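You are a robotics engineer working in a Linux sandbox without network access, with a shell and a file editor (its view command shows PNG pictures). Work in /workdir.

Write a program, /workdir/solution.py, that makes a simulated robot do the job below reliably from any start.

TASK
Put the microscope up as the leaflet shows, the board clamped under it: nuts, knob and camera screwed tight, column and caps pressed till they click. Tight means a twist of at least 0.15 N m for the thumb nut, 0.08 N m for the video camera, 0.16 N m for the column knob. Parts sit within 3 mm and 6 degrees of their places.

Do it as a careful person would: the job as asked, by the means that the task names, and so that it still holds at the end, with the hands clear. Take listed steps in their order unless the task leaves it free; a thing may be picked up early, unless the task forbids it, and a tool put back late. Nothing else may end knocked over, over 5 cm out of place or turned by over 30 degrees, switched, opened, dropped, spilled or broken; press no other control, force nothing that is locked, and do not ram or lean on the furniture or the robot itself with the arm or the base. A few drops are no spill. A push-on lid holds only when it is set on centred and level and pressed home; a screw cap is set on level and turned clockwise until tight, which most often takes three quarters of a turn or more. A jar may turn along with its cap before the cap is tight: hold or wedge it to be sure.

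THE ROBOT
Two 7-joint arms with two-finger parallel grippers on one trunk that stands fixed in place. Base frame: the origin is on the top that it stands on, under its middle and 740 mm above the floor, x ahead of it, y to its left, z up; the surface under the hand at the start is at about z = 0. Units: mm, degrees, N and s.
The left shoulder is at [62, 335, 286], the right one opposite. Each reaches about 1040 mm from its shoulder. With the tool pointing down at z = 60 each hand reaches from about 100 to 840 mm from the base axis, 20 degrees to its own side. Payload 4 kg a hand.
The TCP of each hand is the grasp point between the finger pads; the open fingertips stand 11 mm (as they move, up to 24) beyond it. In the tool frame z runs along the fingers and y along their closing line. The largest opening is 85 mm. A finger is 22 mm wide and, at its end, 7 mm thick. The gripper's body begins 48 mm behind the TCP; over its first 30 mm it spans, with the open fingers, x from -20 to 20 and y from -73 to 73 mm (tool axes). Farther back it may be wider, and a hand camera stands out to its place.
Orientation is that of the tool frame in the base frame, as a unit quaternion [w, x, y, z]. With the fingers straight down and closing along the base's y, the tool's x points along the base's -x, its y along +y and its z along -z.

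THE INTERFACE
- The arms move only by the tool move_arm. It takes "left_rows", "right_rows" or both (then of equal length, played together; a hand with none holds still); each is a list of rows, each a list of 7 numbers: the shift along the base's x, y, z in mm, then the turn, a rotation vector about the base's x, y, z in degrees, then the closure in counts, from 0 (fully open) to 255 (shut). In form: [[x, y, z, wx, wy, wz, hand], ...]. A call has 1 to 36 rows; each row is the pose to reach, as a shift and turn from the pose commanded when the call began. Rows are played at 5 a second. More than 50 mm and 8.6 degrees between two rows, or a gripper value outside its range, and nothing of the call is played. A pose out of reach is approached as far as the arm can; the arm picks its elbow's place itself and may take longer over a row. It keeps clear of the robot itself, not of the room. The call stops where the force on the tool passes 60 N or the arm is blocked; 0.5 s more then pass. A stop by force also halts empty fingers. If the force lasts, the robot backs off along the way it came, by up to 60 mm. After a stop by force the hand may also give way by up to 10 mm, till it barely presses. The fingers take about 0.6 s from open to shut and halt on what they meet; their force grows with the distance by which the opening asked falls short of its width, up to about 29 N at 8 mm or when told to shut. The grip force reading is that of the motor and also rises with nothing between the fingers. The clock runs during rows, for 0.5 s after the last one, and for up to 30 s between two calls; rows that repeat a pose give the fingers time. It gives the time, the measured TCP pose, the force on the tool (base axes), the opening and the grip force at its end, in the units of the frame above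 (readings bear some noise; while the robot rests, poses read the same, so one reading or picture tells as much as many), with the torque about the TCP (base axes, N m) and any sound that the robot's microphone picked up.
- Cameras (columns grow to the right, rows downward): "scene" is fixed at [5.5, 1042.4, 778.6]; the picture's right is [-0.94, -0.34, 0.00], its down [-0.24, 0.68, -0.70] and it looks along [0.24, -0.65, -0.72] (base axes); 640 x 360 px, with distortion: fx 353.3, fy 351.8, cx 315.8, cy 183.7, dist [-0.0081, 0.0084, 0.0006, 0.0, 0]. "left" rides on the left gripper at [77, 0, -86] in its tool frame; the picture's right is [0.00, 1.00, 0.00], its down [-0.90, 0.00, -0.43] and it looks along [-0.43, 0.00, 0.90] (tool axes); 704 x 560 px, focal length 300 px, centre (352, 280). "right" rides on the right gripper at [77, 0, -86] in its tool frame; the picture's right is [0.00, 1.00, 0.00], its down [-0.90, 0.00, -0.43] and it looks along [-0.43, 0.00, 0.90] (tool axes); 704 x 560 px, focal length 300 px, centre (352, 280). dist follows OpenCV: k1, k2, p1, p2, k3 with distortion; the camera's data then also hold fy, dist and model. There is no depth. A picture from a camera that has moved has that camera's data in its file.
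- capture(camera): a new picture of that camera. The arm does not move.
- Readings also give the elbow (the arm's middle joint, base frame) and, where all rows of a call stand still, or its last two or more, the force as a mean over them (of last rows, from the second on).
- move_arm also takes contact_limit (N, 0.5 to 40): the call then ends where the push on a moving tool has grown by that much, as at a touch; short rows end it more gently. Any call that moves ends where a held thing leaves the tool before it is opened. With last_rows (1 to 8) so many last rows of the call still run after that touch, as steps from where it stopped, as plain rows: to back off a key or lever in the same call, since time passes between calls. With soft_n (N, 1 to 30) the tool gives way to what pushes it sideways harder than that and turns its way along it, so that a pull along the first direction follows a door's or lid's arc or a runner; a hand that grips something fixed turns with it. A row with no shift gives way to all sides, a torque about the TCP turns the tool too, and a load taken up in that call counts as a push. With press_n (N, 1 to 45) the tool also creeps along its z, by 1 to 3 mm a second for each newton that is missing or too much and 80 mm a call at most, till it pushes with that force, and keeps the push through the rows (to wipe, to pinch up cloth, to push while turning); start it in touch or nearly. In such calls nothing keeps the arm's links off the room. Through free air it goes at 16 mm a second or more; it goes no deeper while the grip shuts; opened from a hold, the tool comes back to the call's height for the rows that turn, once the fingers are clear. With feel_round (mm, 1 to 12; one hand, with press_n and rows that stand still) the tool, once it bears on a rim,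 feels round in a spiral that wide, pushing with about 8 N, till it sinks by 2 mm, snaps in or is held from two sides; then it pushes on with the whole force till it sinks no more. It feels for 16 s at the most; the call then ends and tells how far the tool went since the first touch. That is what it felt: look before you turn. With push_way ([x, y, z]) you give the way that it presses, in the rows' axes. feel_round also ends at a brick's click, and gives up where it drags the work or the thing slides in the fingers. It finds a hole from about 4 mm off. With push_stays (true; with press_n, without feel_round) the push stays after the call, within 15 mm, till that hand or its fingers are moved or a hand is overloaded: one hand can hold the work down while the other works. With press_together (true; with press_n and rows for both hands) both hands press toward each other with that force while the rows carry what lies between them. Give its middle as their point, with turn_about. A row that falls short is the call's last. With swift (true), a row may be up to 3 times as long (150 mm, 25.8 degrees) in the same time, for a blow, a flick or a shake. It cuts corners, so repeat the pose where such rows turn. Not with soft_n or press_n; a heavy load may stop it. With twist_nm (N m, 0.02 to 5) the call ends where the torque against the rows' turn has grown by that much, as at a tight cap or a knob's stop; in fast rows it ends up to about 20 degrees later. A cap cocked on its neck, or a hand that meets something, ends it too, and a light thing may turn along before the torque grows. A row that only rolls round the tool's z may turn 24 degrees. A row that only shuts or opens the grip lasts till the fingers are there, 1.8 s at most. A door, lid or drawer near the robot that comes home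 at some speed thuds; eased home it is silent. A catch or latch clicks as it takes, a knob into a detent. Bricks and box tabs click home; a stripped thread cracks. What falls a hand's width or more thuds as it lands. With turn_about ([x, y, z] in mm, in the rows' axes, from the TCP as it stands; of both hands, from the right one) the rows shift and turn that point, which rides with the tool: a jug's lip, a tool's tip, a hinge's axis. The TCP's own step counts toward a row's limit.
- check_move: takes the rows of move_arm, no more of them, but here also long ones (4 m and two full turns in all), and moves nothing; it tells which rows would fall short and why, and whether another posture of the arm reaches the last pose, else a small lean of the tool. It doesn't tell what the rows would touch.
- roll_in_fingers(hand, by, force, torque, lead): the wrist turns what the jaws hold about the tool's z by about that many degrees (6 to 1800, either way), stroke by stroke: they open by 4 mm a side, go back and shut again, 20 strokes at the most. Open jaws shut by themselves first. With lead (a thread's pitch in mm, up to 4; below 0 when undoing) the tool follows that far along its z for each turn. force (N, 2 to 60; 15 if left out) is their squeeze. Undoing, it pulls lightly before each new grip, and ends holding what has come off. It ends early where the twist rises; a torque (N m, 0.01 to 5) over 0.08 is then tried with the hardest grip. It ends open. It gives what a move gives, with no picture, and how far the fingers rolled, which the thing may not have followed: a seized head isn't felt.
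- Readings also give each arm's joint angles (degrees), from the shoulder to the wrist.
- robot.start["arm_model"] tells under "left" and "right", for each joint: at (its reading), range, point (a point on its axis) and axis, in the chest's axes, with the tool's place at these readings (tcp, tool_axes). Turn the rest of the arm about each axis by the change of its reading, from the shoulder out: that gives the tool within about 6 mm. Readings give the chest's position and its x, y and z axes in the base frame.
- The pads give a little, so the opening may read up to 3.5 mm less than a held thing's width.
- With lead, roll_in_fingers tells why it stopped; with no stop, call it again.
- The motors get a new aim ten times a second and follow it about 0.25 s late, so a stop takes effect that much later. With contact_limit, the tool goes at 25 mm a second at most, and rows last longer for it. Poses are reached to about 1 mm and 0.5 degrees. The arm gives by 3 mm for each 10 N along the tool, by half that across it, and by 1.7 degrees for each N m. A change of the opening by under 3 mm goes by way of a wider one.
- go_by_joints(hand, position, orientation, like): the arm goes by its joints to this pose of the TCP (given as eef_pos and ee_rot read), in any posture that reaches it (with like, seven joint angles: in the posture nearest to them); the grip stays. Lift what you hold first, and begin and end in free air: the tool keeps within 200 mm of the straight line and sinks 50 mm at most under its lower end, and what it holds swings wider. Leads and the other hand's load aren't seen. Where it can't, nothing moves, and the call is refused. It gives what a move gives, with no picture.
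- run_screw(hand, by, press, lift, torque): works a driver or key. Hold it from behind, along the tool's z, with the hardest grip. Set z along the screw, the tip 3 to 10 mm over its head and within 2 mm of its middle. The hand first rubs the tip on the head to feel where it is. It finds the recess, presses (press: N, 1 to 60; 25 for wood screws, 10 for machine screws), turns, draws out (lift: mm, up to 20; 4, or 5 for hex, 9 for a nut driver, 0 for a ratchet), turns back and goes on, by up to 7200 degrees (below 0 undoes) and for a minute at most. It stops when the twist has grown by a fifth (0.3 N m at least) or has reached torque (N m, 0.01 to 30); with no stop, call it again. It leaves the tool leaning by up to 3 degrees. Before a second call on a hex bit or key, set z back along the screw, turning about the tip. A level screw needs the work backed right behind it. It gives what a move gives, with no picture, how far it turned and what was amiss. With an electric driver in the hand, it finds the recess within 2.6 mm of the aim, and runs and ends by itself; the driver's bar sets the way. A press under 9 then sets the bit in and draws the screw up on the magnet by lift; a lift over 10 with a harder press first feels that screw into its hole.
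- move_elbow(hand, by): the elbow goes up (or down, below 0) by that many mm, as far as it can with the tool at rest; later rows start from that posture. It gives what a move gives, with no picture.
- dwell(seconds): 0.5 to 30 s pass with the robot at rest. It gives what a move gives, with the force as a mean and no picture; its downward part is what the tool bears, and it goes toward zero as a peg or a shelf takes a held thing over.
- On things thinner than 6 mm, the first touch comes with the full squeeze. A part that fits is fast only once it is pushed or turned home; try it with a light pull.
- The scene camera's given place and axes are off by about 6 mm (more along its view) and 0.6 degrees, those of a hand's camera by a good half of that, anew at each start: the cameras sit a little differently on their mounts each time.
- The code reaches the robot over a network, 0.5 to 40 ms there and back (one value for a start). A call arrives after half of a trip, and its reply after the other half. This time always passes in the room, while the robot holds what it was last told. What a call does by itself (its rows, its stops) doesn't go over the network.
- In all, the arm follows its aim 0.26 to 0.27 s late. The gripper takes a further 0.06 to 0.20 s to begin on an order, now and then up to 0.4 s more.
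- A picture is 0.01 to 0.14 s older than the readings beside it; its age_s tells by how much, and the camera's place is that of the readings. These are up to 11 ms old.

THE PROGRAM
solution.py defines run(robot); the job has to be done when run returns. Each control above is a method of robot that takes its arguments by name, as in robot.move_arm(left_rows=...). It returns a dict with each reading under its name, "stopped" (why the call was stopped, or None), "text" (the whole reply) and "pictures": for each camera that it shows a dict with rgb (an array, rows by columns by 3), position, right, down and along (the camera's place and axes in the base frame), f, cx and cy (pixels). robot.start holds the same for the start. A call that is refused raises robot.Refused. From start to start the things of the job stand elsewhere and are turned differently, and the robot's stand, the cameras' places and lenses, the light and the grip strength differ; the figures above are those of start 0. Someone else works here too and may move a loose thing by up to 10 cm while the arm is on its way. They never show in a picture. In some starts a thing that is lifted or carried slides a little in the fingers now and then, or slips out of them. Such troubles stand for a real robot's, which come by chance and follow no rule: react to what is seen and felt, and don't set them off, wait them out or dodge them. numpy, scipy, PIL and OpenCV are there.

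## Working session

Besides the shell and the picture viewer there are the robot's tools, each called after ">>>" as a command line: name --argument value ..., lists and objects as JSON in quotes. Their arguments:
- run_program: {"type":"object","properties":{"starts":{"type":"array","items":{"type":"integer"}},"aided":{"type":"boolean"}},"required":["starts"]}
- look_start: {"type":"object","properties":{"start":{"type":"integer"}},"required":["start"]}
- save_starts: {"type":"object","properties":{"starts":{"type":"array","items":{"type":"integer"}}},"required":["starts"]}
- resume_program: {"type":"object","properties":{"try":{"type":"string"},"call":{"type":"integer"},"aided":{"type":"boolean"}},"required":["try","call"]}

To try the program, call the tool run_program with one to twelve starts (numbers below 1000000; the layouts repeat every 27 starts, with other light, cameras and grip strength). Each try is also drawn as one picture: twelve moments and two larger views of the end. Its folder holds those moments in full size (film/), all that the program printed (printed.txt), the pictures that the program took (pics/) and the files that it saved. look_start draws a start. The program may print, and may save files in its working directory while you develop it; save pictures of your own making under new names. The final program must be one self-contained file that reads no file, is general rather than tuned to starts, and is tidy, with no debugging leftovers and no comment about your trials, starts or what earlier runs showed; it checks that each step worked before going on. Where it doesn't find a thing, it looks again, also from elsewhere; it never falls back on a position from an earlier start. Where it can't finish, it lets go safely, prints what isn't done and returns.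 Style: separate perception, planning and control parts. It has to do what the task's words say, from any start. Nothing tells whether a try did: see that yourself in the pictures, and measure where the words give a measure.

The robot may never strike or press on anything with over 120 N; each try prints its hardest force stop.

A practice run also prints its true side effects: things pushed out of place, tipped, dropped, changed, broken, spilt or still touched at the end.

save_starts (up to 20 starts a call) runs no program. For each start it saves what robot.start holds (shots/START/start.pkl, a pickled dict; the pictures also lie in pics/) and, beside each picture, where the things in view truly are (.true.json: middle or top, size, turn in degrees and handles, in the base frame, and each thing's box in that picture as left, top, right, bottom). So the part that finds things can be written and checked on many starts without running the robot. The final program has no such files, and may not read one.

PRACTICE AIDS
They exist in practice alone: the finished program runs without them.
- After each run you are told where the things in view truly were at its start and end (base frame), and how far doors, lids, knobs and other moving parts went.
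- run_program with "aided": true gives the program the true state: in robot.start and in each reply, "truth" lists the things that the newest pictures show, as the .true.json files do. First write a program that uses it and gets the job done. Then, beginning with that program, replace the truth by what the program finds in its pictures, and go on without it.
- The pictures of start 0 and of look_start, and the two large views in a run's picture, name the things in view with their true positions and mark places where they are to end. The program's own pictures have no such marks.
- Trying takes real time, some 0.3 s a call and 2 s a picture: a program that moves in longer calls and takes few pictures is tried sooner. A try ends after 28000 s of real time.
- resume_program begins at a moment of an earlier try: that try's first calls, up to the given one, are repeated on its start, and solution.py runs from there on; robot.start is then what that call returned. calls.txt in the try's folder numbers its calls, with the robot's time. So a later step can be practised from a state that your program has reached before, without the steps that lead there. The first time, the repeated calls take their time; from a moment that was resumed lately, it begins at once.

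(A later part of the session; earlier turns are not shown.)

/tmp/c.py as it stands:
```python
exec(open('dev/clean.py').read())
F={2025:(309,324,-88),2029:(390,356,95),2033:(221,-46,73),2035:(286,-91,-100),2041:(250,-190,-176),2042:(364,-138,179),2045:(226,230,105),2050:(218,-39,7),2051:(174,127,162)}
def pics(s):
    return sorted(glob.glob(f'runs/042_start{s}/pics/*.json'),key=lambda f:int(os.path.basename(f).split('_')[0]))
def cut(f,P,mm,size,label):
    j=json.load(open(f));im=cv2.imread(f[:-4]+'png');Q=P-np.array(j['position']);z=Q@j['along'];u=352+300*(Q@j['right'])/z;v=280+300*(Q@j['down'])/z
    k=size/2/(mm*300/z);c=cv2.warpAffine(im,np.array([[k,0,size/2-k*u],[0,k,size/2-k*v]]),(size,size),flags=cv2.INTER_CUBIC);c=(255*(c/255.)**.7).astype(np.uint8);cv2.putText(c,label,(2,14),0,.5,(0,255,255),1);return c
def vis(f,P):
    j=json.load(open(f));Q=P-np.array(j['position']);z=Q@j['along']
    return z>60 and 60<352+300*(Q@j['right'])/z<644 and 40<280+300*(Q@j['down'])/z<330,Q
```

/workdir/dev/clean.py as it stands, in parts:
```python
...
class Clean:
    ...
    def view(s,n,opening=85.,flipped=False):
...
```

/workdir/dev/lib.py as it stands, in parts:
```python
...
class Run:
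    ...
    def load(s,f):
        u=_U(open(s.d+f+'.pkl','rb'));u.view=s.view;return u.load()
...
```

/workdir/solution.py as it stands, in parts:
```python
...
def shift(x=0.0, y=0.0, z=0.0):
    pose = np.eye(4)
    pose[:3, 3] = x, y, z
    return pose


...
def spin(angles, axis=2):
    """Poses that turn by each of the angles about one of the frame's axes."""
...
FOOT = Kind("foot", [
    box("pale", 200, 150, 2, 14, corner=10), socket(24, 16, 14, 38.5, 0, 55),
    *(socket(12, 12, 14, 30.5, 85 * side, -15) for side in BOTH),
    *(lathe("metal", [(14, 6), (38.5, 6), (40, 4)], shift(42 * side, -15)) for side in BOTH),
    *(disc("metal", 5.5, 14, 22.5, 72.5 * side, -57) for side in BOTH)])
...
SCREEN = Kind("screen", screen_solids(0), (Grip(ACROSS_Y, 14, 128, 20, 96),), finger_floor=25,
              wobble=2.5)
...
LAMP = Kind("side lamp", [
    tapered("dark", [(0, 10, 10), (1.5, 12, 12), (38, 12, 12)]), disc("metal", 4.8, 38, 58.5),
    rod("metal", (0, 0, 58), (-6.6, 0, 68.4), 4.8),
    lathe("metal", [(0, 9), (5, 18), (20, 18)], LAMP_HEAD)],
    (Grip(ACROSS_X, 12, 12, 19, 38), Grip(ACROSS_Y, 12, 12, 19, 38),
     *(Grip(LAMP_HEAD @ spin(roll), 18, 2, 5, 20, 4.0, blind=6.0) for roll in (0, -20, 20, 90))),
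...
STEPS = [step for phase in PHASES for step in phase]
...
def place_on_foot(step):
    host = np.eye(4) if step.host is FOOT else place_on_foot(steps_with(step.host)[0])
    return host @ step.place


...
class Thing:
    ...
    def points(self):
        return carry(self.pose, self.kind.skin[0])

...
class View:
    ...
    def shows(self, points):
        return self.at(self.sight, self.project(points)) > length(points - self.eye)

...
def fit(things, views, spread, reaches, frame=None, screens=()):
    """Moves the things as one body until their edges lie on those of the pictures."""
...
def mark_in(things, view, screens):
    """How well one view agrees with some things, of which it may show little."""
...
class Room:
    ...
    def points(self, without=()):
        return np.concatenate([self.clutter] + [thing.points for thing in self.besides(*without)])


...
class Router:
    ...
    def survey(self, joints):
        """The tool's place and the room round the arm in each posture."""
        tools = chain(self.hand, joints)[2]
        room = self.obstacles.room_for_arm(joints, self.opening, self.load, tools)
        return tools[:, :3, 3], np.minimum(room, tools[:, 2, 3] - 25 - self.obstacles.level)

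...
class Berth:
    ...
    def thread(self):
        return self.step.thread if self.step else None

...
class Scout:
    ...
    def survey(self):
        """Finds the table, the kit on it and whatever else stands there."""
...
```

View /workdir/view/a.png

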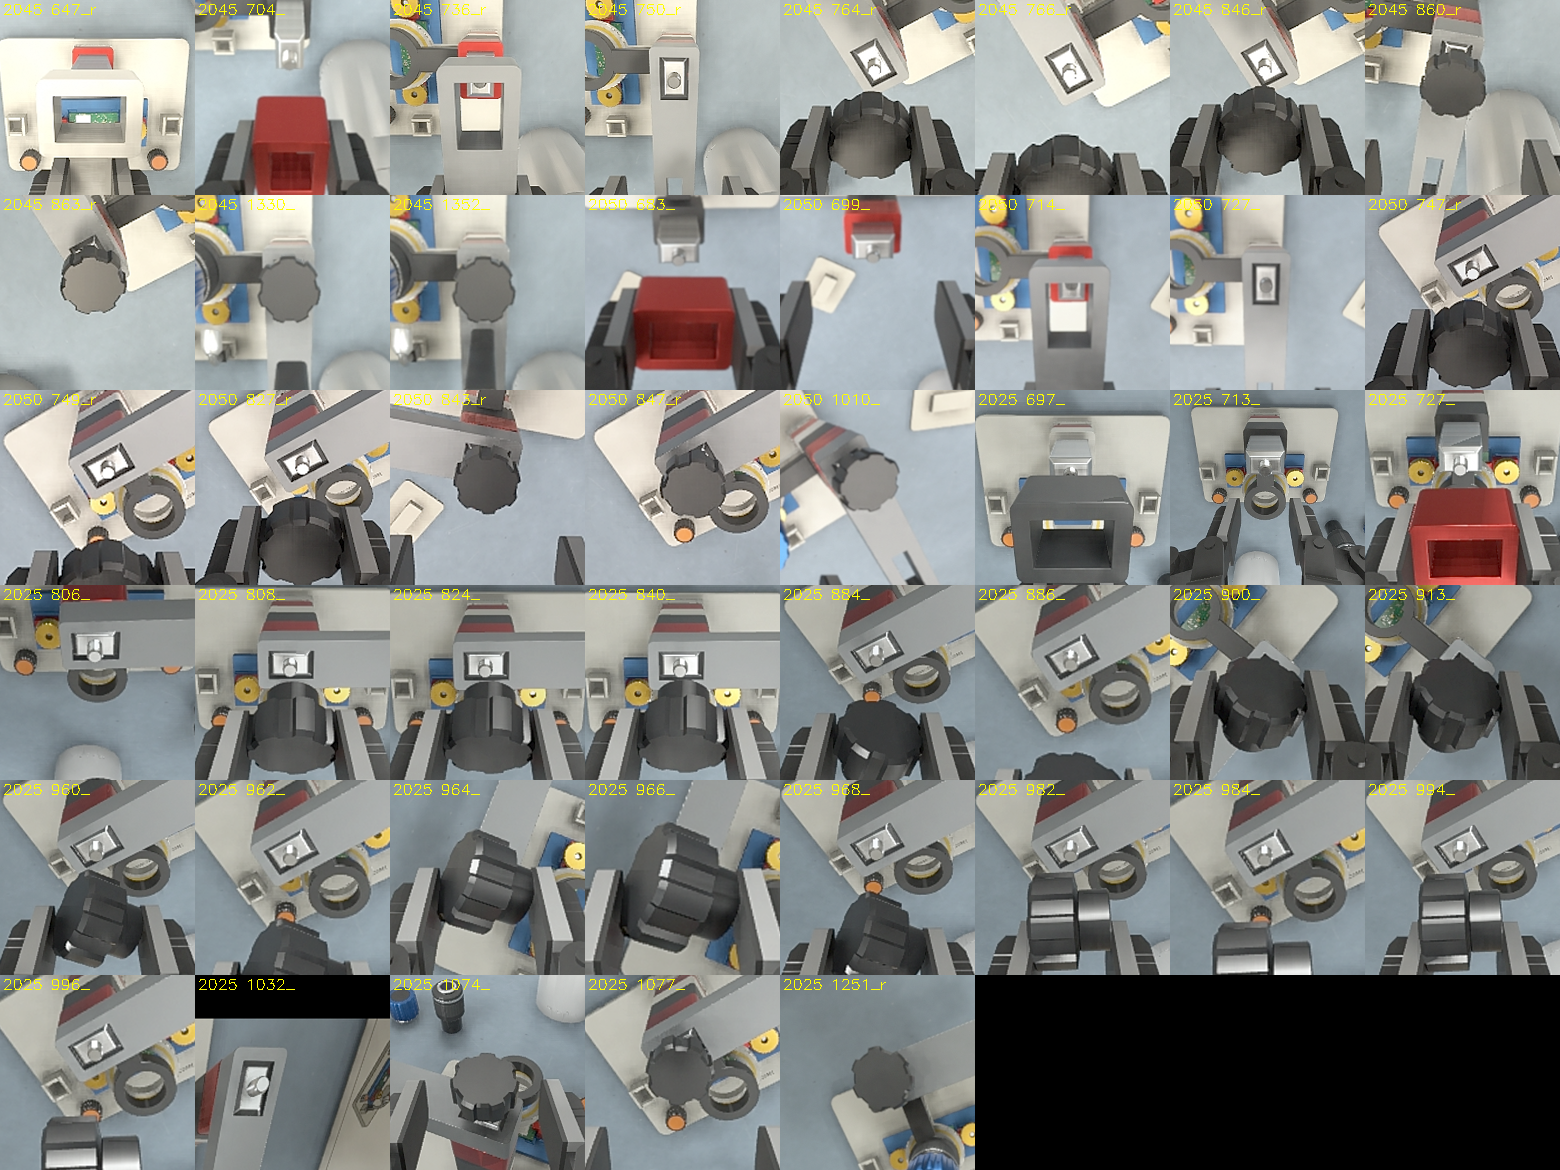

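View /workdir/runs/042_start2025/film.png

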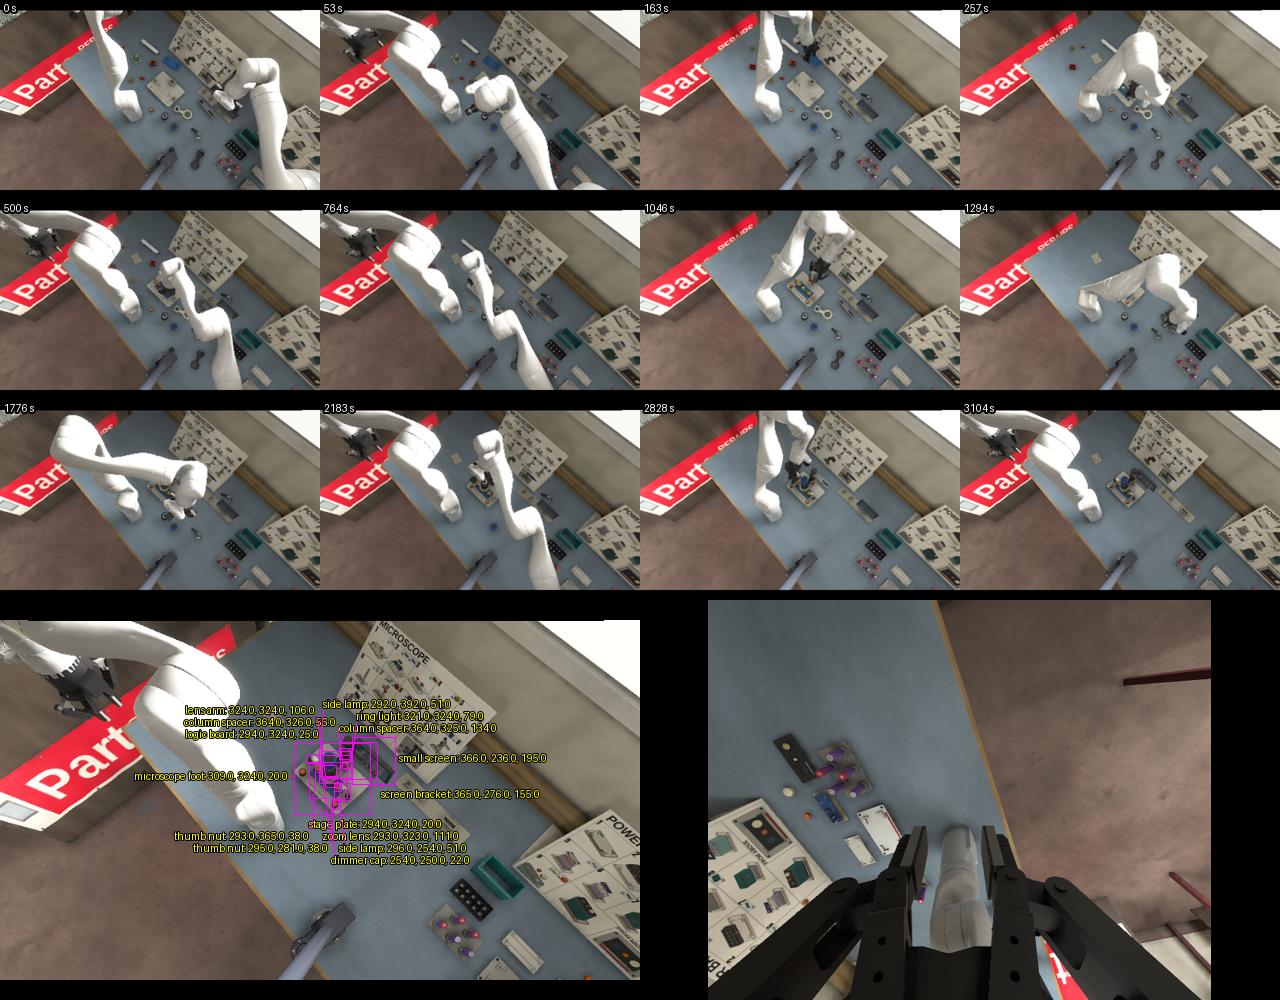

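```bash
cd /workdir; cat > /tmp/v.py <<'E'
exec(open('/tmp/c.py').read())
for s in map(int,sys.argv[1:]):
    C=Clean(f'042_start{s}');N=sorted(C.names);hi=[n for n in N[1:32] if json.load(open(C.d+C.names[n]+'.json'))['position'][2]>290]
    upto=next(n for n,m in zip(N[12:],N[13:]) if m not in hi);r=C.survey(upto);x,y,a=F[s];foot=shift(x,y)@spin(a)
    T={st.name:Thing(st.kind,foot@place_on_foot(st)@shift(z=-st.thread.run if st.thread else 0)) for st in STEPS};ft=Thing(FOOT,foot);V=[C.view(n,30.) for n in N[-26:]];out=[]
    for n in ('column knob','video camera','right thumb nut','left thumb nut','right dimmer cap','left dimmer cap'):
        t=T[n];p=t.pose;sc=[ft]+[u for k,u in T.items() if u is not t and u.kind not in (LAMP,SCREEN)]
        own=sorted(((mark_in([t],v,sc)*(v.shows(t.points[::7]).mean()>.5),i) for i,v in enumerate(V)),reverse=True);own=[V[i] for m,i in own[:8] if m>.2]
        if not own: out.append(n+' unseen');continue
        fit([t],own,np.array([3,3,10,1,1,1.]),(6,4,2),screens=sc);out.append('%s %s (%d)'%(n.split()[0][0]+n.split()[-1],(t.pose-p)[:3,3].round(1),len(own)));t.pose=p
    print(s,' | '.join(out),flush=True)
E
timeout 420 python /tmp/v.py 2025 2029 2033 2035 > /tmp/v1 2>&1 & timeout 420 python /tmp/v.py 2045 2050 2041 2042 2051 > /tmp/v2 2>&1; wait; cat /tmp/v1 /tmp/v2; cmp solution.py runs/042_start2025/solution.py && echo same; grep -n "print(" solution.py; grep -niE "start [0-9]|trial run|earlier run|debug|TODO" solution.py; head -6 solution.py
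```

```text
2025 cknob [-0.2 -1.9  0.1] (5) | vcamera [-0.9 -1.8  0.4] (8) | rnut [-0.8 -1.6  1.4] (5) | lnut [ 0.2 -1.4  0. ] (8) | rcap [-0.6 -1.   0.3] (8) | lcap [-0.  -1.8 -0.6] (8)
2029 cknob [0.1 1.2 0.4] (6) | vcamera [1.1 2.1 1. ] (3) | rnut [0.4 1.6 0.5] (8) | lnut [0.2 1.7 0.7] (8) | rcap [0.4 1.  0.6] (8) | lcap [-0.1  1.8  0.7] (8)
2033 cknob [1.2 0.6 0.8] (5) | vcamera [1.  0.7 0. ] (4) | rnut [ 0.6 -0.7  1.4] (8) | lnut [ 0.8 -0.   2. ] (8) | rcap [ 0.4 -1.   0.4] (8) | lcap [ 0.5 -0.2  1.1] (8)
2035 cknob [ 0.2 -0.1 -0.5] (8) | vcamera [0.1 0.1 1.2] (4) | rnut [ 0.5 -0.2 -0.1] (8) | lnut [ 0.2 -0.  -0.1] (8) | rcap [0.  0.4 0.2] (8) | lcap [-0.  -0.3 -0.5] (8)
2045 cknob [ 0.7 -0.1 -1.1] (5) | vcamera [ 2.  -0.7  0.6] (6) | rnut [ 1.5 -0.  -0.9] (8) | lnut [ 1.6  0.4 -0. ] (8) | rcap [ 1.7 -0.5 -0.7] (8) | lcap [1.  1.2 2. ] (8)
2050 cknob [ 2.7 -0.3  1.4] (5) | vcamera [ 2.6 -1.3  0.2] (4) | rnut [ 1.9 -0.7  0.4] (8) | lnut [ 1.5 -0.4 -0.2] (8) | rcap [ 0.7 -1.2  0.2] (8) | lcap [ 1.7 -0.3 -0.7] (8)
2041 cknob [ 2.1 -1.3 -0.4] (7) | vcamera [1.9 0.7 0.4] (5) | rnut [ 0.6  1.1 -0.3] (8) | lnut [ 1.1 -0.5 -0.3] (8) | rcap [0.9 0.  0.3] (8) | lcap [ 0.5  0.4 -0.8] (8)
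2042 cknob [-0.8  0.   1.3] (8) | vcamera [-0.7 -0.1 -0.2] (7) | rnut [-0.9 -0.5  0.7] (8) | lnut [-0.8 -0.   1.4] (8) | rcap [-0.5 -0.   0.4] (8) | lcap [-0.9 -0.1  0.9] (8)
2051 cknob [ 0.6 -0.5 -0.3] (8) | vcamera [-0.3  1.6  1.5] (4) | rnut [-0.9  1.1 -3.4] (8) | lnut [-0.5  2.1 -1.1] (8) | rcap [ 0.3  1.5 -1.2] (8) | lcap [-0.6  2.7 -0.5] (8)
same
2592:                print(f"making room: {trouble}")
2616:                print(f"{step.name}: {trouble}")
2646:            print(f"{step.name}: done")
2879:            print(f"Giving up: {trouble}.")
2881:    print(f"Not done: {', '.join(missing)}." if missing else "The microscope is put up.")
"""Assembles the board microscope that the leaflet shows.

The file has these parts: geometry, the kit's shapes, perception, planning, control and the job.
Lengths are in mm, angles in degrees, and poses are 4 x 4 matrices in the robot's base frame
unless a name or a docstring says otherwise.
"""
```

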